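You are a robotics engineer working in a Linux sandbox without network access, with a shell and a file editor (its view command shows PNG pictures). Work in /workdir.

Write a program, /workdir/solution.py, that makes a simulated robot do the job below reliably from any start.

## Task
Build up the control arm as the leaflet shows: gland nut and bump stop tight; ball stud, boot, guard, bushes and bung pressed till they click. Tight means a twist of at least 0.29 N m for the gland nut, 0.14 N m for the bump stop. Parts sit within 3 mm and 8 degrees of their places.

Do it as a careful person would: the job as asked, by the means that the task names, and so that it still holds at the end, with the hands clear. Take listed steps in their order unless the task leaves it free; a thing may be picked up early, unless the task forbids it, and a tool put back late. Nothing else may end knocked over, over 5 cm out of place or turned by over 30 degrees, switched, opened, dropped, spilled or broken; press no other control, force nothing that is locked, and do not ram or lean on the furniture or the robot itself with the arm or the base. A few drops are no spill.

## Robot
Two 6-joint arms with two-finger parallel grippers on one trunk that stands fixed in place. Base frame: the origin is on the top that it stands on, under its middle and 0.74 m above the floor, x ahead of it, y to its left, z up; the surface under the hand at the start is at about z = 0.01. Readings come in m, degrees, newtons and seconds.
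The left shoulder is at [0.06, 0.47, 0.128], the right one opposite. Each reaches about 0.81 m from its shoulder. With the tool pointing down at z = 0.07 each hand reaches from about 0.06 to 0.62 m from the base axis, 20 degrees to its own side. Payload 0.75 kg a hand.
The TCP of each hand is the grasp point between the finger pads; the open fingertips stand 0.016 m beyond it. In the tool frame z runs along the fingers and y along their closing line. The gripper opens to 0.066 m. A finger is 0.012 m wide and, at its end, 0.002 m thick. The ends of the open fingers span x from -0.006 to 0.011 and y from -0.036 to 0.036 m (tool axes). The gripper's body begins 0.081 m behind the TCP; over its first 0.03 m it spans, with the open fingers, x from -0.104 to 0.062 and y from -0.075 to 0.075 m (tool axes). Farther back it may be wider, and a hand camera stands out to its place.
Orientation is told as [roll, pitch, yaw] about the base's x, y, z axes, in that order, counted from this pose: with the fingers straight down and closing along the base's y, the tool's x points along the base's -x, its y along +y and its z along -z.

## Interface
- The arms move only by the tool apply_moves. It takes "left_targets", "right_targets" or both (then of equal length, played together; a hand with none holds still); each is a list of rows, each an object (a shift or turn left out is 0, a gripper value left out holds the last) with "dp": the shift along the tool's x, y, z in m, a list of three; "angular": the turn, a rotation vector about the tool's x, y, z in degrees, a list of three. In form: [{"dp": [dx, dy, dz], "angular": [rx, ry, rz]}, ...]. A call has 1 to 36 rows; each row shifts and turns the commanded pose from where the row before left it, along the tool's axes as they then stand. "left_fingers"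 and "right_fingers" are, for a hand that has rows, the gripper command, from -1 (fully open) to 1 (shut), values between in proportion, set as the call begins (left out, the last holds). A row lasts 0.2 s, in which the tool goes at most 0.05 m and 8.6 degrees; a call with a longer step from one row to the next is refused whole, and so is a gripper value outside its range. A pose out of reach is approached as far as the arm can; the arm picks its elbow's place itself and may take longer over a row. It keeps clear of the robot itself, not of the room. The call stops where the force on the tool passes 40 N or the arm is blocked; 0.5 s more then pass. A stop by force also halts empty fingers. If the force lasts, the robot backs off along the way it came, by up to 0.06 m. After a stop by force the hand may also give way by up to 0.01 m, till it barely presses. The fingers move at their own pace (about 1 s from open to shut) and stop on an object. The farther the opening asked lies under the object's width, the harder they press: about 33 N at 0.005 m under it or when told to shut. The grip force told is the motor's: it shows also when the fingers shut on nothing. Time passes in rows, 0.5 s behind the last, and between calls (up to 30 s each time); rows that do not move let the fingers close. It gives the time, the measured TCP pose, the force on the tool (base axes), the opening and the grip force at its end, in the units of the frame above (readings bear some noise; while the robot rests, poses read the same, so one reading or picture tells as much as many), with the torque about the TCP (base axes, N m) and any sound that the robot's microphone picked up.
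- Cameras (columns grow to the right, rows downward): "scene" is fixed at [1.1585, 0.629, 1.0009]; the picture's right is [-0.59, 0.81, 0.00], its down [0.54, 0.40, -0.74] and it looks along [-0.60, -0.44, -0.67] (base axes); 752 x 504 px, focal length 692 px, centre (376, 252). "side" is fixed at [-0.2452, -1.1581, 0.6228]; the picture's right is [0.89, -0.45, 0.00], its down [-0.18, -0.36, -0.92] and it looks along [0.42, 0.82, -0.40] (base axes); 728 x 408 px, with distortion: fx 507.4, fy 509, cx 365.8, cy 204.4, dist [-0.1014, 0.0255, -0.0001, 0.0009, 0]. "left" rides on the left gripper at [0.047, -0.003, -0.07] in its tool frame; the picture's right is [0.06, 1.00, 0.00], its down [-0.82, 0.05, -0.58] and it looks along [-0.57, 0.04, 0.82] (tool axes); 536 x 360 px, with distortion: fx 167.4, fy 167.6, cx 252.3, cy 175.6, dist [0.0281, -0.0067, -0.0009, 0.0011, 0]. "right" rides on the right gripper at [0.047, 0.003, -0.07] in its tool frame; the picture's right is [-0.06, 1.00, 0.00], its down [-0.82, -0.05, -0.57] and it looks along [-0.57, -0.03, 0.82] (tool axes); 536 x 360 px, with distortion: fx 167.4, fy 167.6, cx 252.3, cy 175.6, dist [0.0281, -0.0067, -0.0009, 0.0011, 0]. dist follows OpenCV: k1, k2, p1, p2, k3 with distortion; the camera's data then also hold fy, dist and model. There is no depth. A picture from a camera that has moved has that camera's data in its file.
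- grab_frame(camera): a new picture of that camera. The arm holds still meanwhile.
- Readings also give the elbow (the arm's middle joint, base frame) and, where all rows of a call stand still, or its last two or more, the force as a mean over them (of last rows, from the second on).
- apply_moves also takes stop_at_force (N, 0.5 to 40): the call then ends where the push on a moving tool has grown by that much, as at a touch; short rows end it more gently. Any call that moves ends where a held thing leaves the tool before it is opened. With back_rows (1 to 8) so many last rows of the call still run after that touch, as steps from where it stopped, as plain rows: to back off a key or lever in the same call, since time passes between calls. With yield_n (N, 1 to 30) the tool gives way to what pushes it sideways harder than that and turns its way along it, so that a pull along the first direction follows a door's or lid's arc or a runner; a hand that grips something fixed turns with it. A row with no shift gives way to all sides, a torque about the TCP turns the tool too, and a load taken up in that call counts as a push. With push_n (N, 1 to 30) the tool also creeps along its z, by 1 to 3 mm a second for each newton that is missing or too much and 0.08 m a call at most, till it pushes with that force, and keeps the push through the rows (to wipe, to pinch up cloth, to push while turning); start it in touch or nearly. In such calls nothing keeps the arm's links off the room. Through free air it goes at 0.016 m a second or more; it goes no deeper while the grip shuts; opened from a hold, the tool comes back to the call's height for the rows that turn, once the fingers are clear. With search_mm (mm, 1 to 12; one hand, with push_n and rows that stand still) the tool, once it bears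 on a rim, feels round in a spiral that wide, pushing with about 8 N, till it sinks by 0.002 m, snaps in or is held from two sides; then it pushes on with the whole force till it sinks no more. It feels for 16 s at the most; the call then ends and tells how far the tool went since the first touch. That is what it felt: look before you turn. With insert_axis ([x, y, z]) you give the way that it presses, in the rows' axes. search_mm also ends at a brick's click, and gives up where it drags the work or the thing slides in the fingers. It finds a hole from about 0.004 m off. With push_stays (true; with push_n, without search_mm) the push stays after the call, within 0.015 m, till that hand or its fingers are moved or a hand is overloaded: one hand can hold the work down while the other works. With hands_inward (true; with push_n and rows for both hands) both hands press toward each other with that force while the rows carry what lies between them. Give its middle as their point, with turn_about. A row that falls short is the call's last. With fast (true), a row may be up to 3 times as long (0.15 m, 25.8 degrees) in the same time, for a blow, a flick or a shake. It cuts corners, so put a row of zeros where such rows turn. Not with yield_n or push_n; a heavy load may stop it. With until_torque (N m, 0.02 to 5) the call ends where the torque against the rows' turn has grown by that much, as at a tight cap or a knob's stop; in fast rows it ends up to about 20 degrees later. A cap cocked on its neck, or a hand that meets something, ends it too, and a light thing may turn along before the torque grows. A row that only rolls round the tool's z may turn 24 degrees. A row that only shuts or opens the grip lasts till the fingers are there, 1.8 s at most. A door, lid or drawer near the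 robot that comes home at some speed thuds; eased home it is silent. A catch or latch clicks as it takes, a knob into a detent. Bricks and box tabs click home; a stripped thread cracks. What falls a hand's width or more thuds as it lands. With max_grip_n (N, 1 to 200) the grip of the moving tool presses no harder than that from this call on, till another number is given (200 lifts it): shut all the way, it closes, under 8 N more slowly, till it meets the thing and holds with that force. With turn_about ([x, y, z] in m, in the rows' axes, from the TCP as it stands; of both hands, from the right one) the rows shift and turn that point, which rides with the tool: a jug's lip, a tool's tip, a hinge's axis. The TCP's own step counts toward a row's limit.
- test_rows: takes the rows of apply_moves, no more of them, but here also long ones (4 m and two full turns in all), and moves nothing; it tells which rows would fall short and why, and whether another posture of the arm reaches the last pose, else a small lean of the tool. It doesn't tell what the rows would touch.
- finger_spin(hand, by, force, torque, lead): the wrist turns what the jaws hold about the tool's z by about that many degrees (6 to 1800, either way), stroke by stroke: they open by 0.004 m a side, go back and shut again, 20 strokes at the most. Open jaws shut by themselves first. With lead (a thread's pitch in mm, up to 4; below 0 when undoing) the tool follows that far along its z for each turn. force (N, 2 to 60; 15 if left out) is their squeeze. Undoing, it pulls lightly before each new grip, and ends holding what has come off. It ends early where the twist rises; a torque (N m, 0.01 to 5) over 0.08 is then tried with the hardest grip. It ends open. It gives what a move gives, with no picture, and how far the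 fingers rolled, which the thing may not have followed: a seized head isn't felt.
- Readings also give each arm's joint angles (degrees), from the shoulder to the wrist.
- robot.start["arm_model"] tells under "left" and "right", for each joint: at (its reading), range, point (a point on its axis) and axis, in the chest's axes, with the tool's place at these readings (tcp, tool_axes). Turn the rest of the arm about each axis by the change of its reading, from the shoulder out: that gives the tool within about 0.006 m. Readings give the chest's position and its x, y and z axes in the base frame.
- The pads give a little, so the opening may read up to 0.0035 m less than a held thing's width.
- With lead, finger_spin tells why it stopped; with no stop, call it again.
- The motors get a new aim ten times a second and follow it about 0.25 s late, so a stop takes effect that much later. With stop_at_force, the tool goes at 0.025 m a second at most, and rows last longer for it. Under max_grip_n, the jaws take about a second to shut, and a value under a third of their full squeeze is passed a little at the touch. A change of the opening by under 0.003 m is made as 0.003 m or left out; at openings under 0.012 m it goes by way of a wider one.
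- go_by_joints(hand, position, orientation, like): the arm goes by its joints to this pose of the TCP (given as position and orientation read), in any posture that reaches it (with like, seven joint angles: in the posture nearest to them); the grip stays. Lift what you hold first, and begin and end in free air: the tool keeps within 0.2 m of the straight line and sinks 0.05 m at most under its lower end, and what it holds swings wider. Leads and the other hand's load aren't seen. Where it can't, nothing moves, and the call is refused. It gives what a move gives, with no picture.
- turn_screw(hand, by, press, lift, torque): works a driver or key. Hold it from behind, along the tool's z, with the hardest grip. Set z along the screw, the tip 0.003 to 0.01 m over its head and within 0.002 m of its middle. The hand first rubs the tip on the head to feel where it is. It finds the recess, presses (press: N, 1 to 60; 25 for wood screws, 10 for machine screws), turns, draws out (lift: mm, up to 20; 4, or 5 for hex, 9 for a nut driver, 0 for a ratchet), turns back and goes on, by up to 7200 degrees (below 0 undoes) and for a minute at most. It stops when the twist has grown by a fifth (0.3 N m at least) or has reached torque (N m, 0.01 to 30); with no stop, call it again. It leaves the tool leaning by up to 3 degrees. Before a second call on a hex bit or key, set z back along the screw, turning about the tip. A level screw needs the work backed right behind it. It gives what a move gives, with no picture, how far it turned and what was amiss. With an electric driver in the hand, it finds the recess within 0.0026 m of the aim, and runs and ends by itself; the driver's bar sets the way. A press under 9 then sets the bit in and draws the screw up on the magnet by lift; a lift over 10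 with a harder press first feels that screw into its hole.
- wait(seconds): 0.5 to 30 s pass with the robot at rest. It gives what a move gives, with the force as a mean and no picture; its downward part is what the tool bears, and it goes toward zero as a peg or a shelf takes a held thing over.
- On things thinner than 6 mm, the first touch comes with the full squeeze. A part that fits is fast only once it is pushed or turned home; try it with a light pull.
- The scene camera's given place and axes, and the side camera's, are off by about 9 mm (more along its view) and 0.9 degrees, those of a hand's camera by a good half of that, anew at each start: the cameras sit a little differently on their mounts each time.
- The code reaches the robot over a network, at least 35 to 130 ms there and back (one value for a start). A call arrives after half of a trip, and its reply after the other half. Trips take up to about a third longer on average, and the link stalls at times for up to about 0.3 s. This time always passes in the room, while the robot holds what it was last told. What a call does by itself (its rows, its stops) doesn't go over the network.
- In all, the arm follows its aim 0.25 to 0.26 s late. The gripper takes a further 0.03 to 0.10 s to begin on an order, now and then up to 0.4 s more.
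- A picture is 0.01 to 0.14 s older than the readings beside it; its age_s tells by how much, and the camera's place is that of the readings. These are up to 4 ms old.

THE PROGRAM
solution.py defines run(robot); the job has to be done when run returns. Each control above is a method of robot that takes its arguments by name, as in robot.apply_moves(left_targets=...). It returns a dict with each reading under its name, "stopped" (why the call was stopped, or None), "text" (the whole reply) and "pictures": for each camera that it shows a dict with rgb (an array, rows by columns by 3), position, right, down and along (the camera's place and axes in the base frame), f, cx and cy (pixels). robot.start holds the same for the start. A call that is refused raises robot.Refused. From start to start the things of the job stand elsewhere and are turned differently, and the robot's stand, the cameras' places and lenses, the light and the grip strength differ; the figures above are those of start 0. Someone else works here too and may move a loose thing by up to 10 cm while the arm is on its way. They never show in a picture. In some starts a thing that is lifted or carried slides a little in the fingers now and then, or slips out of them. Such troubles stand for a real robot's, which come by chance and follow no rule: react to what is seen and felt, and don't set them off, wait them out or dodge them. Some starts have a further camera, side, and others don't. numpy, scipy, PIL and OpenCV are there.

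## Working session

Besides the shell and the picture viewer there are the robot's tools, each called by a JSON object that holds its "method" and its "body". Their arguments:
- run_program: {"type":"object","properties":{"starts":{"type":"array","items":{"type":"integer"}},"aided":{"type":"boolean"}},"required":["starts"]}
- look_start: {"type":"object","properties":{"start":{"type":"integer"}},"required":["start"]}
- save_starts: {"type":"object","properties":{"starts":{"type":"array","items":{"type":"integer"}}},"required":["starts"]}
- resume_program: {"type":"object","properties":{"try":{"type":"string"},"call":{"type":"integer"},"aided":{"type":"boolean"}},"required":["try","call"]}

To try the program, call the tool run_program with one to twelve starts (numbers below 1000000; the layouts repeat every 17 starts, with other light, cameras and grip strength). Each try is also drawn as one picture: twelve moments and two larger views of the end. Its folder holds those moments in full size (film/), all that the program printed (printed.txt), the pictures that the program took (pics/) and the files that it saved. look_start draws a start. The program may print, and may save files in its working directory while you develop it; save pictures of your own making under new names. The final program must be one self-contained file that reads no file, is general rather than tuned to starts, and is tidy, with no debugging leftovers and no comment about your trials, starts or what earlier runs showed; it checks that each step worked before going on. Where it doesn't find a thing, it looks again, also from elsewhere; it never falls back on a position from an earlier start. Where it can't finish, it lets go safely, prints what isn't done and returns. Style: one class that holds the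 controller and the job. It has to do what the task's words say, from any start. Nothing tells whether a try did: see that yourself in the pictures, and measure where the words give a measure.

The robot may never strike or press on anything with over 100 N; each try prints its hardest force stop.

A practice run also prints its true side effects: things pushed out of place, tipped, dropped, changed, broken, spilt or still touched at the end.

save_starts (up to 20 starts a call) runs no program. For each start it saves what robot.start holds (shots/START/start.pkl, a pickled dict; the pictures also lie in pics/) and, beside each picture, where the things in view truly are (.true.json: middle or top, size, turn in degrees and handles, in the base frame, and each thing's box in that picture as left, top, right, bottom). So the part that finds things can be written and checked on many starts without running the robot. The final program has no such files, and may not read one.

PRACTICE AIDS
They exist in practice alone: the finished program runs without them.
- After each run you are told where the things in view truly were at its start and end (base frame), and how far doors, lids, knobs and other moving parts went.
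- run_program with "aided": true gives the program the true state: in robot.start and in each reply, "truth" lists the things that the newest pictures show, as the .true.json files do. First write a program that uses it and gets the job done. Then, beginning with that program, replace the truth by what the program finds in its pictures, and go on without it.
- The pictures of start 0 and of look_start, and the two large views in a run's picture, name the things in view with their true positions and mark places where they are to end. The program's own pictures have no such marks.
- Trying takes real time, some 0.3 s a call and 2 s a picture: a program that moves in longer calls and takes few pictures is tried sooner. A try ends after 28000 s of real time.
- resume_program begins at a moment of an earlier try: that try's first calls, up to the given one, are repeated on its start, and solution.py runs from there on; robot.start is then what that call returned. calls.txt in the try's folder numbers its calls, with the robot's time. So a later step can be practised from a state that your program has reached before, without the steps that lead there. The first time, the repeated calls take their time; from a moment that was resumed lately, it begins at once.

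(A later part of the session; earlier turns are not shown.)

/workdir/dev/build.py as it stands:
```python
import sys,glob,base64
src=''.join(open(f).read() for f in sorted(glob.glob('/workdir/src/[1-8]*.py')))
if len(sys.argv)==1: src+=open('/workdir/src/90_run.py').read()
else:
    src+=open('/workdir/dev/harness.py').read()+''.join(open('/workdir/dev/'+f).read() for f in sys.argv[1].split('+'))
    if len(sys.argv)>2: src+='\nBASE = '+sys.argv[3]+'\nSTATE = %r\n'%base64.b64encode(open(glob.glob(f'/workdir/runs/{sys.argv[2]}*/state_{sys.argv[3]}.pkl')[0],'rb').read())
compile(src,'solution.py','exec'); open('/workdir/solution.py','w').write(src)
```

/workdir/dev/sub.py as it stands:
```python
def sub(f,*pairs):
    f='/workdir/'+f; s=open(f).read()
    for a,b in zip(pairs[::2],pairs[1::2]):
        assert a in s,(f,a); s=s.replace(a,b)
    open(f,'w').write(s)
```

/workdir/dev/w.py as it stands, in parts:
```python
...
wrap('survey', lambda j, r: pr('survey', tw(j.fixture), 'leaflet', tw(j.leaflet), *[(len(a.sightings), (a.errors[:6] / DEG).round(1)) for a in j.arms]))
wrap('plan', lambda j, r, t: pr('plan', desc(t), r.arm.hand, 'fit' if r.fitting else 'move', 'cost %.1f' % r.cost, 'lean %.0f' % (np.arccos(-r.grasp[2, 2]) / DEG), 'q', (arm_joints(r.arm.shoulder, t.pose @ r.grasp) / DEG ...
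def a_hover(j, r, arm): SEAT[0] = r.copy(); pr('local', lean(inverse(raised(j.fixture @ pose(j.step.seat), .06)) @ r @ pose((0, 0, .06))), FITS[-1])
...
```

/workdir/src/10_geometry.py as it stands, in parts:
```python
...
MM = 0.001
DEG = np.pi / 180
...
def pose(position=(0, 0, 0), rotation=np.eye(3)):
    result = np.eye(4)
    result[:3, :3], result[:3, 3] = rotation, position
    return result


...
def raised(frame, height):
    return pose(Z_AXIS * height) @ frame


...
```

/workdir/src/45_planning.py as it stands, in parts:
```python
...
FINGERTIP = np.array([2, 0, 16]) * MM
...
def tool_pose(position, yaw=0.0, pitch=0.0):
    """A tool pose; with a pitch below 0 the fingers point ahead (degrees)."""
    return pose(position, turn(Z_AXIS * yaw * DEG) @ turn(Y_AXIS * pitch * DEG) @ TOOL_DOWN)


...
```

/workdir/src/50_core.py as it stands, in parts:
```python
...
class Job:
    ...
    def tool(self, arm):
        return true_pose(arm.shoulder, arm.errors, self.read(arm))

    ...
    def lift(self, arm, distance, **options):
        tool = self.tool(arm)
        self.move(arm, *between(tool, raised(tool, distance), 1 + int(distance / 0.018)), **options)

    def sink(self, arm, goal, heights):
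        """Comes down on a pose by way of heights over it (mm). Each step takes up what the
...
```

```bash
cd /workdir/dev; python3 - <<'E'
from sub import sub
sub('src/50_core.py','''        tool = self.tool(arm)
        goal = raised(pose(seat[:3, 3]), height) @ tool_pose(
            (0, 0, 0), np.arctan2(-tool[0, 1], tool[1, 1]) / DEG) @ pose(-FINGERTIP)
''','''        rotation = self.tool(arm)[:3, :3]
        goal = raised(pose(seat[:3, 3], rotation), height + 5 * MM * abs(rotation[2, 0])) @ pose(-FINGERTIP)
''')
sub('dev/w.py',"np.arccos(-r.grasp[2, 2])","np.arccos(min(1, -r.grasp[2, 2]))")
E
python3 build.py w.py
```

```text
(no output)
```

{"method": "run_program", "body": {"starts": [0,9,11], "aided": true}}

```text
start 0: the program ran to its end; ended at 247 s after 148 calls; force stops 0; side effects: none; picture: runs/011_start0/film.png
truly, at the start (base frame, m): ball cup middle [0.239, 0.285, 0.009], turned 42.0 degrees; bearing ring middle [0.302, 0.24, 0.005], turned -110.0 degrees; bush sleeve middle [0.369, -0.367, 0.024], turned -130.0 degrees; bush sleeve middle [0.27, -0.398, 0.024], turned 164.0 degrees; ball stud middle [0.627, 0.263, 0.047], turned 116.0 degrees; gland nut middle [0.555, 0.162, 0.009], turned 138.0 degrees; joint boot middle [0.552, 0.426, 0.012], turned -136.0 degrees; stud guard middle [0.453, 0.298, 0.033], turned 168.0 degrees; small arm bush middle [0.123, -0.222, 0.022], turned 38.0 degrees; large arm bush middle [0.434, -0.456, 0.022], turned -137.0 degrees; bump stop middle [0.215, -0.48, 0.02], turned 30.0 degrees; drain bung middle [0.328, -0.486, 0.01], turned -18.0 degrees; leaflet middle [0.663, -0.132, 0.133], turned -95.0 degrees
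truly, at the end (base frame, m): ball cup middle [0.334, 0.05, 0.047], turned 23.0 degrees; bearing ring middle [0.302, 0.24, 0.005], turned -110.0 degrees; bush sleeve middle [0.369, -0.367, 0.024], turned -130.0 degrees; bush sleeve middle [0.27, -0.398, 0.024], turned 164.0 degrees; ball stud middle [0.353, 0.033, 0.079], turned 56.0 degrees; gland nut middle [0.555, 0.162, 0.009], turned 138.0 degrees; joint boot middle [0.552, 0.426, 0.012], turned -136.0 degrees; stud guard middle [0.453, 0.298, 0.033], turned 168.0 degrees; small arm bush middle [0.123, -0.222, 0.022], turned 38.0 degrees; large arm bush middle [0.434, -0.456, 0.022], turned -137.0 degrees; bump stop middle [0.215, -0.48, 0.02], turned 30.0 degrees; drain bung middle [0.328, -0.486, 0.01], turned -18.0 degrees
ball stud: the fingers didn't get round it; trying again
ball stud: the fingers didn't get round it; trying again
Stopped, since the ball stud didn't go home. Not done: ball stud, bearing ring, gland nut, joint boot, stud guard, large arm bush, small arm bush, bush sleeve, bush sleeve, bump stop, drain bung.

start 9: the program ran to its end; ended at 1567 s after 887 calls; force stops 0; side effects: none; picture: runs/011_start9/film.png
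truly, at the start (base frame, m): ball cup middle [0.539, 0.141, 0.009], turned 38.0 degrees; bearing ring middle [0.613, 0.476, 0.005], turned -13.0 degrees; bush sleeve middle [0.376, -0.325, 0.024], turned -156.0 degrees; bush sleeve middle [0.543, -0.02, 0.024], turned 80.0 degrees; ball stud middle [0.314, 0.367, 0.047], turned 6.0 degrees; gland nut middle [0.474, 0.44, 0.009], turned -72.0 degrees; joint boot middle [0.394, 0.315, 0.012], turned 151.0 degrees; stud guard middle [0.204, 0.22, 0.033], turned -120.0 degrees; small arm bush middle [0.155, -0.098, 0.022], turned 105.0 degrees; large arm bush middle [0.384, -0.182, 0.022], turned -63.0 degrees; bump stop middle [0.499, -0.334, 0.02], turned 99.0 degrees; drain bung middle [0.176, -0.358, 0.01], turned 175.0 degrees; leaflet middle [0.697, 0.101, 0.133], turned -86.0 degrees
truly, at the end (base frame, m): ball cup middle [0.334, 0.25, 0.046], turned 45.0 degrees; bearing ring middle [0.334, 0.25, 0.059], turned -45.0 degrees; bush sleeve middle [0.435, -0.055, 0.046], turned -146.0 degrees; bush sleeve middle [0.506, -0.178, 0.009], turned 136.0 degrees; ball stud middle [0.334, 0.25, 0.089], turned -28.0 degrees; gland nut middle [0.335, 0.25, 0.065], turned -129.0 degrees; joint boot middle [0.335, 0.25, 0.081], turned -149.0 degrees; stud guard middle [0.334, 0.25, 0.104], turned -105.0 degrees; small arm bush middle [0.31, 0.015, 0.045], turned 90.0 degrees; large arm bush middle [0.435, -0.055, 0.045], turned -62.0 degrees; bump stop middle [0.499, -0.334, 0.02], turned 99.0 degrees; drain bung middle [0.176, -0.358, 0.01], turned 175.0 degrees; parts bin middle [0.715, -0.43, 0.063], turned -88.0 degrees
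bush sleeve: the fingers didn't get round it; trying again
bush sleeve: it doesn't stay where it was seen; trying again
bush sleeve: it doesn't stay where it was seen; trying again
bush sleeve: it doesn't stay where it was seen; trying again
bush sleeve: it doesn't stay where it was seen; trying again
bush sleeve: it doesn't stay where it was seen; trying again
bush sleeve: it doesn't stay where it was seen; trying again
bush sleeve: it doesn't stay where it was seen; trying again
bush sleeve: it doesn't stay where it was seen; trying again
Stopped, since the bush sleeve couldn't be fitted. Not done: bush sleeve, bump stop, drain bung.

start 11: the program ran to its end; ended at 698 s after 358 calls; force stops 0; side effects: none; picture: runs/011_start11/film.png
truly, at the start (base frame, m): ball cup middle [0.403, 0.318, 0.009], turned -85.0 degrees; bearing ring middle [0.486, 0.348, 0.005], turned 66.0 degrees; bush sleeve middle [0.464, -0.427, 0.024], turned -29.0 degrees; bush sleeve middle [0.072, -0.09, 0.024], turned -24.0 degrees; ball stud middle [0.119, -0.074, 0.047], turned -98.0 degrees; gland nut middle [0.06, 0.091, 0.009], turned 18.0 degrees; joint boot middle [0.377, 0.148, 0.012], turned -90.0 degrees; stud guard middle [0.233, 0.318, 0.033], turned 63.0 degrees; small arm bush middle [0.187, -0.401, 0.022], turned -6.0 degrees; large arm bush middle [0.531, -0.271, 0.022], turned 4.0 degrees; bump stop middle [0.309, -0.527, 0.02], turned 112.0 degrees; drain bung middle [0.095, -0.214, 0.01], turned -76.0 degrees; leaflet middle [0.528, 0.022, 0.133], turned -90.0 degrees; parts bin middle [0.615, -0.63, 0.063], turned -88.0 degrees
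truly, at the end (base frame, m): ball cup middle [0.235, 0.05, 0.046], turned -135.0 degrees; bearing ring middle [0.235, 0.051, 0.059], turned 22.0 degrees; bush sleeve middle [0.464, -0.427, 0.024], turned -29.0 degrees; bush sleeve middle [0.072, -0.09, 0.024], turned -24.0 degrees; ball stud middle [0.235, 0.05, 0.089], turned -74.0 degrees; gland nut middle [0.235, 0.05, 0.065], turned -70.0 degrees; joint boot middle [0.235, 0.05, 0.081], turned -93.0 degrees; stud guard middle [0.233, 0.318, 0.033], turned 63.0 degrees; small arm bush middle [0.187, -0.401, 0.022], turned -6.0 degrees; large arm bush middle [0.531, -0.271, 0.022], turned 4.0 degrees; bump stop middle [0.309, -0.527, 0.02], turned 112.0 degrees; drain bung middle [0.095, -0.214, 0.01], turned -76.0 degrees; parts bin middle [0.615, -0.63, 0.063], turned -88.0 degrees
joint boot: the left arm stopped: stopped in row 1 (left hand): the held thing left the tool; the commanded pose is now the measured one; trying again
Stopped, since the joint boot wasn't found. Not done: joint boot, stud guard, large arm bush, small arm bush, bush sleeve, bush sleeve, bump stop, drain bung.
```

```bash
cd /workdir; cat > dev/lg <<'E'
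#!/bin/bash
# lg run start from to [pattern]
awk -v a=$3 -v b=$4 '{n=substr($1,2)+0} n>=a && n<=b' /workdir/runs/$(printf %03d $1)_start$2/out.txt | sed 's/array//g; s/  */ /g; s/\[ /[/g; s/ \]/]/g; s/install\///' | grep -E "${5:-.}" | cut -c1-${W:-210}
E
chmod +x dev/lg; dev/lg 11 0 54 150 | grep -v "travel"
```

```text
[55 96s] scan + dbung(0.330,-0.486)1.00 lbush(0.436,-0.457)0.98 sbush(0.122,-0.221)0.95 bring(0.303,0.242)0.92 gnut(0.554,0.164)0.89 jboot(0.553,0.427)0.87 bcup(0.240,0.287)0.83 bsleeve(0.371,-0.367)0.77 bstud(
[55 96s] survey [371.2 -103.7 0. 0. 0. -0.1] leaflet [666. -132. 0. 0. 0. -4.8] (5, ([0. , -0.2, -0.3, -1.3, -2.6, 0.6])) (5, ([-0.3, 0.2, -0.5, 1.2, 0.3, 1.8]))
[55 96s] CHECKPOINT 55 STEP ball cup
[55 96s] plan bcup(0.240,0.287)0.83 left fit cost 0.1 lean 0 q [-45. -4. 137. 0. 47. -0.]
[57 129s] scan + bring(0.302,0.242)0.99 bcup(0.238,0.288)0.96 - bring(0.303,0.242)0.92 bcup(0.240,0.287)0.83
[58 131s] . l pick tip [238.5 288.6 29.3 0.3 0.1] w65.9 F [-0.1, 0.1, 0.8] 
[59 131s] close bcup(0.237,0.288)0.96 lift 0.4 [([0.239, 0.285, 0.009], 0)]
[60 133s] . l pick/sink tip [237.4 287.7 20.4 -0.3 0.2] w65.9 F [-0.2, -0.8, 2.2] 
[61 134s] . l pick/sink tip [237.7 288.1 16.8 0.1 -0.2] w65.9 F [0.1, -0.8, 1.6] 
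[62 134s] . l pick/sink tip [237.5 288.2 11.7 -0. -0.1] w65.9 F [0.3, -0.5, 1.2] 
[63 136s] . l pick/lift tip [237.2 288.4 11.3 -0. -0.1] w34.8 F [0.4, -0.8, 0.0] 
[64 137s] . l pick tip [237.1 288.4 11.3 -0. -0.1] w34.8 F [0.5, -0.6, 0.0] 
[65 138s] . l pick/lift part [233.7 291.4 34.1 0.8 -0.6] w34.8 F [-0.2, -0.1, -3.4] 
[66 138s] inhand ('0.84/70', [-0.5, 0.1, -0.4, 0.0, -0.5, 0.0]) ('0.84/70', [-0.7, 0.1, -0.1, 0.0, -2.3, -0.0]) grip 10.5 at [0.234, 0.291, 0.043] [([0.235, 0.289, 0.043], 1)]
[68 143s] . l hover/sink part [334.5 53.3 88.5 -0.1 -0.1] w34.8 F [-0.3, 0.4, 0.8] 
[69 144s] . l hover/sink part [332.9 51.8 79. -0.2 -0.1] w34.8 F [0.2, -0.4, 1.6] 
[70 144s] inhand ('0.86/72', [0.1, -0.1, -0.2, -0.0, -0.5, 0.0]) ('0.86/73', [0.1, -0.1, -0.1, -0.0, -1.7, -0.0]) grip 10.3 at [0.333, 0.052, 0.088] [([0.335, 0.05, 0.086], 1)]
[70 144s] local [-0.8 -0.1 -0.2 -0.3 0.2] 0.75/218
[71 145s] . l engage/sink part [0. -0.3 77.9 -0.1 0.2] w34.8 F [-0.3, 0.3, 0.3] 
[72 146s] . l engage/sink part [0.1 -0.3 70.8 -0. 0.1] w34.8 F [0.9, -1.0, 1.1] 
[73 147s] . l engage/sink part [-0.4 -0.1 65.3 0. -0.] w34.8 F [0.2, 0.2, 0.8] 
[74 148s] . l engage/sink part [0.2 -0.7 58.3 0. -0.] w34.8 F [-1.3, 0.9, 1.3] 
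[75 149s] . l engage/sink part [-0.1 -0.3 56.9 0.1 -0.2] w34.8 F [1.0, -1.7, 1.3] 
[76 152s] . l engage/press part [0. -0.8 54.6 -0.1 0.1] w34.8 F [-1.9, 1.5, 2.9] {'push_n': 5} 
[77 153s] . l let_go tip [8.5 6. 65. -0.2 0.8] w56.2 F [1.9, 1.2, 7.0] 
[78 154s] . l let_go/lift tip [-1.1 4.4 71.3 -1.1 2.] w56.6 F [-0.8, 1.2, -1.6] 
[79 155s] . l probe tip [1.4 0.2 69.6 -0.9 1.5] w0.0 F [-2.3, 3.8, 0.0] 
[80 156s] . l probe tip [1.2 -0.2 69.6 -0.9 1.5] w0.0 F [-2.2, 3.5, 0.4] 
[81 157s] . l probe/sink tip [2.1 -3.2 57.4 -0.7 1.2] w0.0 F [0.6, -0.4, 1.3] 
[82 158s] . l probe/sink tip [0.4 -1. 46.1 -1.2 2.1] w0.0 F [-1.2, 1.7, -0.3] 
[83 160s] . l probe/press tip [0.5 -1.2 43.2 -1.1 1.9] w0.0 F [0.1, 0.7, 5.4] {'push_n': 7} 
[84 162s] . l probe/lift tip [-1.4 2.1 57.7 -2.2 3.4] w0.0 F [-0.3, -0.2, -1.7] 
[85 163s] . l let_go tip [-1. 1.3 60. -2.1 3.4] w21.8 F [0.1, -0.1, -0.7] 
[86 164s] . l let_go/lift tip [-0.8 1.7 81. -2.5 4.] w21.8 F [1.1, -0.9, -2.0] 
[86 164s] CHECKPOINT 86 STEP ball stud
[86 164s] plan bstud(0.623,0.263)0.77 left fit cost 5.9 lean 20 q [-21. 38. 61. 2. 61. -7.]
[88 168s] scan + bstud(0.624,0.263)0.61 - bstud(0.623,0.263)0.77
[89 170s] . l pick tip [625.5 261.2 109.3 19.5 -5.5] w65.9 F [0.1, -0.6, 1.4] 
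[90 170s] close bstud(0.622,0.263)0.66 lift 0.2 [([0.627, 0.263, 0.047], 0)]
[91 171s] . l pick/sink tip [621.6 264. 92.9 18.8 -4.8] w65.9 F [0.8, -0.8, 2.3] 
[92 172s] . l pick/sink tip [623.2 262.4 90.6 19.1 -5.1] w65.9 F [0.6, -0.5, 0.6] 
[92 172s] PRINT ball stud: the fingers didn't get round it; trying again
[93 173s] . l recover/let_go tip [623.2 262.4 90.2 19.1 -5.2] w65.9 F [0.5, -0.2, 1.1] 
[94 175s] . l recover/let_go/lift tip [616.9 265.2 144.6 17.3 -4.4] w65.9 F [0.7, -1.0, -1.4] 
[94 175s] plan bstud(0.624,0.263)0.61 left fit cost 5.9 lean 20 q [-21. 38. 61. 2. 61. -7.]
[96 176s] scan + bstud(0.624,0.263)0.62 - bstud(0.624,0.263)0.61
[97 178s] . l pick tip [624.6 261.8 114.4 19.6 -5.5] w65.9 F [4.6, -2.0, 0.3] 
[98 178s] close bstud(0.623,0.263)0.66 lift 0.3 [([0.627, 0.263, 0.047], 0)]
[99 180s] . l pick/sink tip [623.1 262.5 103. 19.4 -5.2] w65.9 F [-1.3, 0.0, 0.9] 
[100 181s] . l pick/sink tip [622.1 263. 92. 19.3 -5.2] w65.9 F [0.3, 0.1, 2.3] 
[100 181s] PRINT ball stud: the fingers didn't get round it; trying again
[101 182s] . l recover/let_go tip [622. 263.1 91.6 19.3 -5.2] w65.9 F [0.6, -0.4, 1.7] 
[102 184s] . l recover/let_go/lift tip [616.6 265.8 143.7 17.5 -4.4] w65.9 F [1.3, -1.3, -0.9] 
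[102 184s] plan bstud(0.624,0.263)0.62 left fit cost 5.9 lean 20 q [-21. 38. 61. 2. 61. -7.]
[104 185s] scan + bstud(0.624,0.263)0.61 - bstud(0.624,0.263)0.62
[105 187s] . l pick tip [626.5 261.4 118.7 20.2 -5.6] w65.9 F [3.4, -0.2, 1.2] 
[106 187s] close bstud(0.623,0.263)0.64 lift 0.2 [([0.627, 0.263, 0.047], 0)]
[107 189s] . l pick/sink tip [622.5 263.9 99.9 19. -5.] w65.9 F [-5.6, 1.4, -1.3] 
[108 190s] . l pick/sink tip [624.6 262.8 89.7 19.3 -5.2] w65.9 F [0.5, -0.5, 0.9] 
[109 191s] . l pick/sink tip [622. 262.9 79.1 18.9 -5.3] w65.9 F [0.5, -0.2, 0.9] 
[110 192s] . l pick/sink tip [622.4 263.1 74.2 18.7 -5.] w65.9 F [0.6, 0.2, 1.0] 
[111 193s] . l pick/lift tip [623. 263.5 71.4 18.7 -4.9] w20.0 F [0.8, -0.5, 1.6] 
[112 194s] . l pick tip [622.9 263.7 71.1 18.7 -4.8] w10.4 F [0.3, -0.7, 3.9] 
[113 195s] . l pick/lift part [618.3 266.3 22.4 1.7 -0.7] w10.4 F [-0.4, -0.1, -3.7] 
[114 195s] inhand ('0.52/24', [0.5, -0.7, 0.7, 0.1, -0.1, -0.0]) ('0.64/27', [-0.5, -0.3, 1.4, -0.0, -10.2, 0.0]) grip 71.7 at [0.619, 0.265, 0.068] [([0.624, 0.265, 0.07], 2)]
[116 200s] . l hover/sink part [333.9 50.9 92.6 -0.4 0.1] w10.4 F [2.5, -4.2, -1.0] 
[117 202s] . l hover/sink part [332.4 50.7 82.6 -0.1 0.7] w10.4 F [-0.8, -0.7, -2.3] 
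[118 202s] inhand ('0.60/27', [-0.0, 0.2, 0.5, 0.1, -0.0, -0.0]) ('0.74/33', [0.2, 0.3, -5.3, 0.1, -5.0, 0.0]) grip 72.2 at [0.333, 0.051, 0.128] [([0.337, 0.047, 0.129], 1)]
[118 202s] local [-0.2 -0.7 -0.8 -0.1 0.1] 0.81/249
[119 203s] . l engage/sink part [1.5 0. 77.8 -0.4 0.5] w10.4 F [0.1, 0.2, -0.3] 
[120 204s] . l engage/sink part [1.6 0.5 68. -0.2 0.1] w10.4 F [-0.5, -0.5, 0.2] 
[121 205s] . l engage/sink part [0.5 1.3 63.7 0.2 -0.3] w10.4 F [-0.9, 1.7, -0.9] 
[122 206s] . l engage/sink part [-0.6 -1.5 61.9 0.2 0.2] w10.4 F [0.4, 0.8, -0.3] 
[123 207s] . l engage/sink part [-0.6 -1.7 58.9 0.1 0.3] w10.4 F [-0.3, -0.3, 0.2] 
[124 208s] . l engage/sink part [0.7 0.4 56.3 -0.1 -0.1] w10.4 F [1.6, 0.2, -0.1] 
[125 209s] . l engage/sink part [0.1 1. 48.3 0. -0.3] w10.4 F [-0.2, 1.4, 1.5] 
[126 210s] . l engage/sink part [0.5 -1.5 43.7 -0.3 0.2] w10.4 F [-0.1, -1.0, 4.0] 
[127 212s] . l engage/press part [1.1 -2.4 43.6 -0.4 0.4] w10.4 F [-0.4, 0.6, 3.7] {'push_n': 5} 
[128 215s] . l press_home/press part [9.3 -16. 38.2 -2.7 4.] w10.7 F [-0.2, -0.9, 23.5] {'push_n': 26} 
[129 218s] . l press_home/press part [13.4 -23. 36.7 -3.9 5.8] w10.7 F [3.4, -6.5, 27.6] {'push_n': 30} 
[130 219s] . l let_go/relax/lift part [9.4 -18.6 36.7 -3. 4.5] w10.7 F [3.2, -6.3, 18.7] 
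[131 220s] . l let_go/relax/lift part [6.3 -13.7 37.2 -2.2 3.3] w10.4 F [0.7, -3.2, 15.7] 
[132 220s] . l let_go/relax/lift part [4. -10. 37.6 -1.5 2.3] w10.4 F [0.3, -1.4, 9.6] 
[133 222s] . l let_go tip [0.7 -2.5 99.5 10.4 -17.1] w32.6 F [-0.1, 0.1, 0.7] 
[134 223s] . l let_go/lift tip [-0.9 0.8 137.3 9.2 -15.4] w32.6 F [0.5, -0.2, -1.4] 
[135 224s] . l probe tip [0.2 -1.2 154.9 9.2 -15.4] w0.0 F [0.3, 0.0, -1.7] 
[136 225s] . l probe tip [0.2 -1.2 155.4 9.2 -15.4] w0.0 F [-0.2, -0.9, -1.9] 
[137 226s] . l probe/sink tip [1.3 -2.2 152.9 9.5 -15.8] w0.0 F [2.7, -3.2, 0.9] 
[138 227s] . l probe/sink tip [0.3 0. 143.9 9.4 -15.6] w0.0 F [2.0, -2.0, 0.0] 
[139 229s] . l probe/press tip [0.7 1.8 126.3 9.9 -16.2] w0.0 F [0.5, -1.2, 0.4] {'push_n': 7} 
[140 232s] . l probe/press_home/press tip [9.2 7.6 61.6 10.9 -16.7] w0.0 F [0.0, 1.5, 8.5] {'push_n': 26} 
[141 235s] . l probe/press_home/press tip [10.4 5.5 60.4 12. -18.] w0.0 F [-8.6, 14.8, 32.9] {'push_n': 30} 
[142 236s] . l probe/relax/lift tip [10.4 5.4 60.1 11.6 -17.5] w0.0 F [5.1, -4.8, 3.5] 
[143 238s] . l probe/lift tip [1.2 10.3 67. 9.3 -14.7] w0.0 F [0.2, -0.4, -2.1] 
[144 239s] . l let_go tip [2.3 10. 69.7 9.6 -14.9] w21.8 F [0.2, -0.4, -1.2] 
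[145 240s] . l let_go/lift tip [1.7 10.1 155.3 9.3 -14.7] w21.8 F [0.8, -1.0, -2.4] 
[145 240s] PRINT Stopped, since the ball stud didn't go home. Not done: ball stud, bearing ring, gland nut, joint boot, stud guard, large arm bush, small arm bush, bush sleeve, bush sleeve, bump stop, drain bun
[146 242s] . l recover/let_go tip [335. 61.2 155.6 9.4 -14.9] w44.0 F [1.1, -2.0, -0.6] 
[147 243s] . l recover/let_go/lift tip [334.9 61.1 166.9 9.4 -14.9] w44.0 F [1.5, -1.1, -1.7] 
[148 247s] cpu 51
```

```bash
cd /workdir; dev/lg 11 11 56 260 "plan|close|inhand|local|press|screw|PRINT|pick tip" | cut -c1-190 | tail -42; dev/lg 11 11 185 215 | tail -22
```

```text
[97 166s] inhand ('0.50/20', [-1.6, -0.1, -1.2, 0.2, 0.2, -0.0]) ('0.51/20', [-2.7, 0.2, -0.8, -0.0, -2.8, 0.0]) grip 71.2 at [0.119, -0.068, 0.07] [([0.119, -0.07, 0.068], 1)]
[101 171s] inhand ('0.58/24', [-1.0, 0.0, 0.4, 0.1, -0.8, -0.0]) ('0.70/29', [-2.5, 0.1, 2.3, 0.1, -0.5, -0.0]) grip 71.4 at [0.237, 0.051, 0.129] [([0.237, 0.05, 0.128], 2)]
[101 171s] local [0.2 0.6 -0.5 -0.1 -0.] 0.83/190
[109 180s] . l engage/press part [0.1 -2. 44.5 0.1 0.4] w10.6 F [-0.1, 0.3, 6.8] {'push_n': 5} 
[110 196s] . l engage/press part [0.6 -2.8 42.8 -0.2 0.2] w10.6 F [2.1, -3.7, 8.8] {'push_n': 7, 'search_mm': 3} {'the left tool went since the first touch': [-0.0001, -0.0012, -0.0016]}
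[111 199s] . l press_home/press part [3.1 -9.7 39.7 -1.2 2.8] w10.6 F [-0.2, 1.7, 26.6] {'push_n': 26} {'heard': 'snap'}
[117 206s] plan bring(0.486,0.349)0.99 left fit cost 0.2 lean 0 q [-16. 26. 94. 0. 60. -1.]
[120 212s] . l pick tip [485.7 347. 20.8 0.1 -0.6] w65.7 F [0.1, -0.1, 1.2] 
[121 212s] close bring(0.486,0.348)0.97 lift -0.2 [([0.486, 0.348, 0.005], 0)]
[127 217s] . l pick tip [485.6 347.6 4.2 0.2 0.1] w34.6 F [1.3, 0.4, 4.2] 
[129 218s] inhand ('0.62/39', [-0.2, -0.0, -0.3, 0.0, -0.1, -0.0]) ('0.62/39', [-0.3, -0.0, 0.1, 0.0, -2.3, -0.0]) grip 4.1 at [0.479, 0.35, 0.029] [([0.479, 0.35, 0.03], 2)]
[133 224s] inhand ('0.95/60', [0.5, 0.1, -0.8, -0.0, -0.2, -0.0]) ('0.94/60', [0.7, 0.1, -1.3, 0.0, -0.4, 0.0]) grip 3.3 at [0.235, 0.051, 0.154] [([0.235, 0.05, 0.153], 0)]
[133 224s] local [0.4 0.9 -0. -0.2 -0.1] 0.74/262
[144 237s] . l engage/press part [-0.4 -0.6 62.6 0.1 -0.1] w34.6 F [0.4, -0.3, 4.7] {'push_n': 5} 
[145 254s] . l engage/press part [-0.1 -0.7 62.5 0.3 0.3] w34.6 F [-2.4, 0.6, 3.7] {'push_n': 7, 'search_mm': 3} {'the left tool went since the first touch': [0.0004, 0.0, 0.0]}
[152 262s] . l probe/press tip [1.8 -2.6 65.9 -0. -0.5] w25.5 F [0.3, 0.7, 9.7] {'push_n': 7} 
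[156 267s] plan gnut(0.059,0.092)0.68 left fit cost 3.5 lean 0 q [-90. 16. 112. 0. 53. -105.]
[159 275s] . l pick tip [61.6 91.3 28.3 0. 0.1] w66.1 F [0.0, -0.7, 1.4] 
[160 275s] close gnut(0.061,0.093)0.82 lift 0.1 [([0.06, 0.091, 0.009], 0)]
[166 280s] . l pick tip [60.1 93. 2.5 0. -0.1] w51.7 F [-0.3, -1.3, 5.0] 
[168 282s] inhand ('0.77/51', [-0.1, 0.0, -0.1, 0.1, -0.1, 0.0]) ('0.78/51', [-0.2, -0.0, 0.2, 0.0, -1.4, -0.0]) grip 2.3 at [0.061, 0.099, 0.037] [([0.06, 0.098, 0.037], 2)]
[172 290s] inhand ('0.74/49', [0.0, -0.3, -0.3, 0.0, -0.1, 0.0]) ('0.73/49', [0.0, -0.3, -0.4, 0.0, -0.4, 0.0]) grip 1.9 at [0.235, 0.05, 0.159] [([0.236, 0.049, 0.158], 0)]
[172 290s] local [0.5 1.2 -0.7 -0.3 -0.2] 0.75/269
[183 302s] . l engage/press part [-0.1 0.3 64.7 0.1 0.2] w51.7 F [-0.9, 4.3, 4.1] {'push_n': 5} 
[184 312s] . l engage/press part [-1.7 -0.5 62.8 0.6 -0.3] w51.7 F [-0.5, 1.9, 0.1] {'push_n': 7, 'search_mm': 3} {'stopped': 'stopped in row 8 (left hand): it sank and bears again, or is he
[185 375s] . l screw tip [-0.6 -2.4 61.1 -1. 0.8] w66.1 F [-0.3, -0.2, 0.2] {'fingers rolled': 1060.0, 'strokes': 7}
[186 398s] . l screw tip [-0.8 -1.6 61.2 -0.7 0.3] w66.1 F [-0.8, 1.2, 0.4] {'stopped': 'the twist at the wrist rose to the torque asked for', 'fingers rolled': 53.0, 'strokes': 2}
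[193 406s] . l probe/press tip [1.1 -0.8 71.7 -0.7 0.3] w37.6 F [-0.4, 0.6, 9.1] {'push_n': 7} 
[197 411s] plan jboot(0.377,0.149)0.94 left fit cost 0.7 lean 0 q [-45. 27. 92. 0. 60. 15.]
[200 416s] . l pick tip [377.4 149.5 35.3 -0.1 -0.1] w66.1 F [1.1, -1.2, 1.7] 
[201 416s] close jboot(0.377,0.149)0.78 lift 0.0 [([0.377, 0.148, 0.012], 0)]
[207 422s] . l pick tip [376.6 150.5 2. -0.3 0.3] w38.4 F [0.1, 0.8, 3.1] 
[209 423s] inhand ('0.59/27', [-1.2, -0.6, -0.2, -0.0, 0.1, 0.0]) ('0.63/28', [-1.8, -0.6, 0.9, -0.0, 2.0, 0.0]) grip 1.9 at [0.374, 0.152, 0.037] [([0.375, 0.152, 0.037], 1)]
[213 428s] inhand ('0.56/25', [-0.0, 0.8, 0.6, 0.1, -0.0, -0.0]) ('0.61/26', [-1.4, 0.9, 2.4, 0.1, 0.5, -0.0]) grip 2.4 at [0.236, 0.052, 0.161] [([0.236, 0.051, 0.161], 1)]
[213 428s] local [0.2 0.7 -0.2 -0.3 -0.1] 0.64/205
[216 433s] . l engage/press part [0.2 1.3 123.2 -0.3 0.8] w30.0 F [1.0, -1.3, 2.3] {'push_n': 5} 
[217 454s] . l engage/press part [0.2 -1.8 68.9 -0.2 0.8] w38.4 F [-1.1, -2.6, 8.1] {'push_n': 7, 'search_mm': 3} {'the left tool went since the first touch': [0.0005, -0.0009, -0.0016]}
[218 457s] . l press_home/press part [0.3 -1.7 69.1 -0.6 1.7] w38.0 F [-4.4, 3.5, 20.5] {'push_n': 20} 
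[219 460s] . l press_home/press part [0.4 -1.8 69.1 -0.8 2.] w38.0 F [-7.1, 9.4, 30.9] {'push_n': 30} 
[227 470s] . l probe/press tip [0.7 -2. 91.2 -0.3 0.4] w28.9 F [0.1, -0.2, 7.2] {'push_n': 7} 
[228 473s] . l probe/press_home/press tip [0.6 -3. 89.2 0.1 -0.4] w29.6 F [-1.0, 1.7, 20.2] {'push_n': 20} {'heard': 'snap'}
[230 475s] PRINT joint boot: the left arm stopped: stopped in row 1 (left hand): the held thing left the tool; the commanded pose is now the measured one; trying again
[197 411s] . l let_go/lift tip [-0.7 3.2 158.7 -1.5 2.2] w60.0 F [-0.8, -0.1, -1.4] 
[197 411s] CHECKPOINT 197 STEP joint boot
[197 411s] plan jboot(0.377,0.149)0.94 left fit cost 0.7 lean 0 q [-45. 27. 92. 0. 60. 15.]
[198 414s] . l approach/travel tip [379. 146.3 89.7 0.6 -1.7] w66.1 F [0.7, 0.3, 1.7] 
[199 414s] scan + jboot(0.377,0.150)0.84 nnest(0.315,0.172)0.59 - jboot(0.377,0.149)0.94 nnest(0.316,0.172)0.74
[200 416s] . l pick tip [377.4 149.5 35.3 -0.1 -0.1] w66.1 F [1.1, -1.2, 1.7] 
[201 416s] close jboot(0.377,0.149)0.78 lift 0.0 [([0.377, 0.148, 0.012], 0)]
[202 417s] . l pick/sink tip [377. 149.3 26.1 0.1 -0.3] w66.1 F [1.2, -0.3, 1.2] 
[203 418s] . l pick/sink tip [375.9 148.7 14.6 0.2 0.2] w66.1 F [-0.5, -0.1, 0.7] 
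[204 419s] . l pick/sink tip [376.8 148.6 8.3 0.1 -0.] w66.1 F [0.5, -0.6, 1.0] 
[205 420s] . l pick/sink tip [376. 149.2 2.8 -0.2 0.3] w66.1 F [-0.9, 0.4, 0.8] 
[206 421s] . l pick/lift tip [375.5 149.1 2.4 -0.4 0.3] w49.4 F [-0.9, 0.4, 0.1] 
[207 422s] . l pick tip [376.6 150.5 2. -0.3 0.3] w38.4 F [0.1, 0.8, 3.1] 
[208 423s] . l pick/lift part [373.5 153.6 25.6 1.2 -1.1] w32.3 F [1.2, 0.3, -2.6] 
[209 423s] inhand ('0.59/27', [-1.2, -0.6, -0.2, -0.0, 0.1, 0.0]) ('0.63/28', [-1.8, -0.6, 0.9, -0.0, 2.0, 0.0]) grip 1.9 at [0.374, 0.152, 0.037] [([0.375, 0.152, 0.037], 1)]
[210 426s] . l hover/travel part [234.4 50.9 174.2 -0.5 -0.8] w30.0 F [0.2, -0.3, -3.2] 
[211 427s] . l hover/sink part [236.6 49.1 166.4 -0.3 0.6] w30.0 F [2.3, -5.8, 1.2] 
[212 428s] . l hover/sink part [235.3 51.9 149.8 -0.1 0.2] w30.0 F [2.3, -4.1, 0.5] 
[213 428s] inhand ('0.56/25', [-0.0, 0.8, 0.6, 0.1, -0.0, -0.0]) ('0.61/26', [-1.4, 0.9, 2.4, 0.1, 0.5, -0.0]) grip 2.4 at [0.236, 0.052, 0.161] [([0.236, 0.051, 0.161], 1)]
[213 428s] local [0.2 0.7 -0.2 -0.3 -0.1] 0.64/205
[214 430s] . l engage/sink part [1.1 0.5 146. 0.2 0.4] w30.0 F [2.2, -4.0, 0.8] 
[215 430s] . l engage/sink part [0.8 0.5 142.9 -0.1 0.3] w30.0 F [0.9, -3.1, 0.3] 
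```

```bash
cd /workdir; dev/lg 11 9 56 420 "plan|close|inhand|local|press|screw|PRINT" | cut -c1-170 | sed 's/ at \[.*//' | head -100 | tail -82
```

```text
[59 129s] close bcup(0.537,0.142)0.91 lift 0.5 [([0.539, 0.141, 0.009], 0)]
[67 136s] inhand ('0.79/67', [-0.8, 0.2, 0.0, 0.1, -0.3, -0.0]) ('0.80/68', [-1.2, 0.2, 0.6, 0.1, -1.5, -0.0]) grip 8.2
[71 142s] inhand ('0.90/76', [0.0, -0.1, -0.3, 0.0, -0.5, -0.0]) ('0.90/76', [-0.1, -0.1, -0.2, 0.1, -1.3, -0.0]) grip 7.9
[71 142s] local [-0.2 -0.5 -1. -0.2 0.2] 0.76/159
[77 149s] . l engage/press part [0. -0.2 58.4 -0.1 -0.] w34.8 F [-2.6, 3.0, 12.0] {'push_n': 5} 
[78 166s] . l engage/press part [0.2 -0.2 58.5 -0.7 0.5] w34.8 F [4.3, -2.0, 6.9] {'push_n': 7, 'search_mm': 3} {'the left tool went since the first touch': [-0.0001, 0.0
[86 175s] . l probe/press tip [1.8 -1.5 44.7 6.5 -3.6] w0.0 F [0.2, 0.0, 4.8] {'push_n': 7} 
[89 178s] plan bstud(0.314,0.368)0.83 left fit cost 0.0 lean 0 q [-22. -9. 128. 0. 61. -7.]
[93 183s] close bstud(0.311,0.369)0.65 lift 0.5 [([0.314, 0.367, 0.047], 0)]
[102 192s] inhand ('0.54/20', [-0.9, 0.0, -0.5, -0.0, 0.0, -0.0]) ('0.64/21', [-3.3, 0.3, 0.8, -0.2, -3.3, -0.0]) grip 68.2
[106 196s] inhand ('0.49/18', [-0.7, -0.0, 0.4, 0.1, -0.7, -0.0]) ('0.63/21', [-2.3, -0.0, 1.1, 0.1, -3.7, -0.0]) grip 68.7
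[106 196s] local [-0. -0.6 -1. -0.2 0.] 0.90/211
[114 205s] . l engage/press part [0.7 -0.4 45.2 -0.4 -0.1] w10.5 F [-0.1, 0.6, 5.4] {'push_n': 5} 
[115 222s] . l engage/press part [-1.9 0.3 43.8 -0.3 0.1] w10.5 F [2.4, -1.8, 7.7] {'push_n': 7, 'search_mm': 3} {'the left tool went since the first touch': [-0.0024, 0.
[116 225s] . l press_home/press part [2.9 -3.3 40.6 -2. 1.5] w10.5 F [0.3, -0.2, 25.1] {'push_n': 26} {'heard': 'snap'}
[121 230s] plan bring(0.614,0.475)0.99 left fit cost 1.7 lean 0 q [1. 48. 54. 0. 78. 1.]
[125 236s] close bring(0.613,0.475)0.99 lift 0.2 [([0.613, 0.476, 0.005], 0)]
[132 242s] inhand ('0.73/45', [0.2, -0.0, 0.1, -0.0, -0.3, -0.0]) ('0.73/45', [0.0, 0.0, 0.4, 0.0, -1.4, -0.0]) grip 2.1
[136 248s] inhand ('0.90/56', [0.3, 0.0, -0.4, 0.0, 0.1, 0.0]) ('0.88/56', [0.4, 0.0, -0.6, 0.0, 0.6, 0.0]) grip 1.7
[136 248s] local [0.1 -0.8 -0.9 -0.1 0.1] 0.90/285
[147 261s] . l engage/press part [2. 0.3 65.2 -0.4 -0.1] w34.6 F [0.6, 0.8, 8.3] {'push_n': 5} 
[148 278s] . l engage/press part [-1.1 0.5 63.4 -1.3 0.9] w34.6 F [7.7, -1.9, 6.6] {'push_n': 7, 'search_mm': 3} {'the left tool went since the first touch': [-0.0034, 0.
[156 287s] . l probe/press tip [0.6 -0.1 65.2 -0.9 0.4] w25.4 F [-0.5, -0.9, 6.1] {'push_n': 7} 
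[160 291s] plan gnut(0.474,0.440)0.82 left fit cost 0.3 lean 0 q [-4. 22. 102. 0. 57. -4.]
[164 297s] close gnut(0.473,0.440)0.96 lift 0.0 [([0.474, 0.44, 0.009], 0)]
[173 305s] inhand ('0.83/55', [-0.3, -0.0, 0.1, -0.1, 0.1, 0.0]) ('0.85/56', [-0.3, -0.0, 0.1, -0.0, 0.4, 0.0]) grip 1.4
[177 310s] inhand ('0.74/49', [0.1, -0.2, -0.0, -0.0, -0.0, 0.0]) ('0.74/49', [-0.0, -0.2, 0.2, -0.0, -0.7, 0.0]) grip 1.3
[177 310s] local [-0.1 -0.3 -1. -0.3 -0.] 0.92/214
[188 323s] . l engage/press part [-0.1 -0.6 62.9 -0.1 0.3] w51.3 F [2.2, -2.3, 1.1] {'push_n': 5} 
[189 384s] . l screw tip [1.6 -1.1 59.5 -0.6 0.3] w65.9 F [-0.9, -0.1, -0.1] {'fingers rolled': 1040.0, 'strokes': 7}
[190 407s] . l screw tip [-3. -1. 59.2 -0.8 0.1] w65.6 F [0.2, 0.4, 0.0] {'stopped': 'the twist at the wrist rose to the torque asked for', 'fingers rolled': 43.0, 'strok
[197 415s] . l probe/press tip [1.8 -0.8 70.6 -1.4 0.4] w37.5 F [0.0, -0.4, 5.2] {'push_n': 7} 
[200 419s] plan jboot(0.393,0.316)0.89 left fit cost 2.8 lean 0 q [-25. 14. 114. 0. 52. 65.]
[204 426s] close jboot(0.392,0.318)0.78 lift 0.1 [([0.394, 0.315, 0.012], 0)]
[213 434s] inhand ('0.57/25', [-1.7, -0.6, 0.1, -0.0, 0.1, 0.0]) ('0.63/26', [-2.3, -0.9, 1.6, -0.0, 2.2, 0.0]) grip 1.9
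[217 440s] inhand ('0.52/23', [-0.5, -0.0, 0.5, 0.0, 0.1, -0.0]) ('0.48/18', [-0.9, -0.1, 1.6, 0.0, 3.4, -0.0]) grip 2.4
[217 440s] local [0.3 -0.3 -0.6 -0. 0.] 0.78/244
[228 453s] . l engage/press part [-0.1 -1.5 70. 0.1 0.1] w38.3 F [-0.1, -1.6, 5.2] {'push_n': 5} 
[229 456s] . l press_home/press part [-0.3 -1.7 68.9 -0.5 0.6] w38.1 F [-6.4, 2.2, 22.8] {'push_n': 20} {'heard': 'snap'}
[234 462s] plan sguard(0.203,0.223)0.89 left fit cost 0.0 lean 0 q [-60. 1. 131. 0. 48. -15.]
[238 466s] close sguard(0.203,0.224)0.94 lift 0.5 [([0.204, 0.22, 0.033], 0)]
[247 475s] inhand ('0.84/70', [-0.2, 0.0, -0.1, -0.0, -0.4, 0.0]) ('0.84/70', [-0.2, 0.0, -0.1, -0.0, -0.5, 0.0]) grip 9.6
[251 481s] inhand ('0.84/69', [0.0, -0.1, 0.2, 0.1, 0.2, 0.0]) ('0.83/69', [0.0, -0.1, 0.2, 0.1, 0.2, 0.0]) grip 9.8
[251 481s] local [0.5 -0.6 -0.5 0. 0.] 0.85/222
[262 493s] . l engage/press part [-1.4 -0.3 73.5 -0.1 0.1] w42.9 F [-0.2, 0.0, 2.9] {'push_n': 5} 
[263 496s] . l press_home/press part [-1.6 -0.2 72.3 -0.5 0.4] w42.9 F [-6.6, 4.0, 21.6] {'push_n': 20} {'heard': 'snap'}
[268 501s] plan lbush(0.382,-0.182)0.91 right fit cost 1.8 lean 10 q [42. 15. 105. 1. 50. -4.]
[273 509s] close lbush(0.382,-0.181)0.86 lift -0.0 [([0.384, -0.182, 0.022], 0)]
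[281 516s] inhand ('0.83/55', [-0.1, -0.4, -0.1, 0.0, -0.5, -0.0]) ('0.78/47', [-0.9, -0.8, 2.5, 0.0, -7.2, 0.0]) grip 37.6
[285 522s] inhand ('0.78/51', [0.0, -0.0, 0.2, 0.1, -0.3, -0.0]) ('0.71/43', [-0.9, -0.4, 2.6, 0.1, -7.2, -0.0]) grip 37.8
[285 522s] local [-0.7 0.6 -0.7 -0.2 0.] 0.65/154
[291 530s] . r engage/press part [0.8 0.2 24.5 -0.4 -0.5] w54.0 F [-1.3, -1.3, 5.5] {'push_n': 5} 
[292 532s] . r press_home/press part [2.9 1.4 22.7 -1.4 -1.4] w53.7 F [-11.8, -13.5, 25.6] {'push_n': 28} {'heard': 'snap'}
[298 538s] plan sbush(0.153,-0.096)0.81 right fit cost 1.4 lean 10 q [76. 8. 116. -0. 47. 1.]
[302 543s] close sbush(0.151,-0.097)0.84 lift -0.1 [([0.155, -0.098, 0.022], 0)]
[309 549s] inhand ('0.94/68', [-0.7, 0.1, 0.2, 0.1, -0.4, -0.0]) ('0.95/70', [-0.7, 0.1, 0.3, 0.1, -0.5, -0.0]) grip 39.6
[313 555s] inhand ('0.58/42', [-0.1, -0.1, 1.0, 0.1, -0.2, -0.0]) ('0.59/43', [-0.3, -0.1, 1.6, 0.0, -0.3, -0.0]) grip 40.6
[313 555s] local [-1.1 -0. -1. -0.2 -0.1] 0.69/211
[319 563s] . r engage/press part [0.7 0.4 23.3 -0.2 -0.3] w47.3 F [-1.1, -2.5, 3.4] {'push_n': 5} 
[320 566s] . r press_home/press part [2.8 3.4 19.8 -1. -1.8] w47.3 F [-7.5, -15.1, 29.7] {'push_n': 28} 
[321 569s] . r press_home/press part [2.8 3.4 19.8 -1. -1.9] w47.3 F [-7.7, -15.4, 29.0] {'push_n': 30} 
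[330 579s] . r probe/press tip [2. -1.1 70.6 4.7 7.7] w28.1 F [-0.8, -3.0, 6.3] {'push_n': 7} 
[331 582s] . r probe/press_home/press tip [3.4 1. 69.2 5.5 9.3] w27.8 F [-7.1, -13.5, 30.7] {'push_n': 28} {'heard': 'snap'}
[336 587s] plan bsleeve(0.544,-0.017)0.85 right move cost 25.1 lean 30 q [40. 50. 51. 13. 51. -26.]
[340 592s] close bsleeve(0.541,-0.018)0.93 lift -0.3 [([0.376, -0.325, 0.024], 0), ([0.543, -0.02, 0.024], 0)]
[343 594s] PRINT bush sleeve: the fingers didn't get round it; trying again
[345 598s] plan bsleeve(0.541,-0.019)1.00 right move cost 25.5 lean 30 q [40. 49. 53. 13. 51. -26.]
[349 601s] close bsleeve(0.541,-0.019)0.94 lift -0.5 [([0.376, -0.325, 0.024], 0), ([0.543, -0.02, 0.024], 0)]
[357 608s] inhand ('0.96/119', [-1.6, -0.2, 0.4, 0.1, 0.3, -0.0]) ('0.95/118', [-2.6, -0.4, 2.2, -0.0, 2.0, 0.0]) grip 30.6
[359 612s] inhand ('0.89/110', [-0.2, -0.0, 0.2, -0.0, 0.2, 0.0]) ('0.88/111', [-0.7, -0.1, 0.9, -0.1, 1.0, 0.0]) grip 30.7
[361 616s] . r put_down/press part [484.1 -200.6 30.4 -1.4 -0.6] w16.7 F [0.8, -0.3, 1.2] {'push_n': 3} 
[363 618s] plan bsleeve(0.377,-0.327)0.80 right fit cost 1.8 lean 10 q [24. 3. 124. 2. 43. -8.]
[367 623s] close bsleeve(0.376,-0.324)0.96 lift -0.6 [([0.376, -0.325, 0.024], 0), ([0.506, -0.178, 0.009], 90)]
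[376 631s] inhand ('0.88/94', [-0.3, -0.1, -1.1, -0.1, -0.5, 0.0]) ('0.88/91', [0.1, -0.0, -1.9, -0.1, -1.0, 0.0]) grip 27.5
[380 637s] inhand ('0.68/71', [0.1, -0.0, -0.1, -0.2, -0.0, 0.0]) ('0.77/82', [5.1, 0.6, -4.8, -0.6, 6.2, 0.0]) grip 27.5
[380 637s] local [-0.8 0.2 -0.3 -0.1 0.] 0.56/183
[388 646s] . r engage/press part [0.6 0.3 41.7 -0.4 -0.7] w17.0 F [0.2, -1.0, 8.8] {'push_n': 5} 
[396 656s] . r probe/press tip [1. -0.2 71.5 6.7 6.1] w11.9 F [-0.8, -2.0, 5.1] {'push_n': 7} 
[399 659s] plan bsleeve(0.480,-0.200)0.50 right fit cost 1.4 lean 10 q [33. 27. 87. -1. 56. 3.]
```

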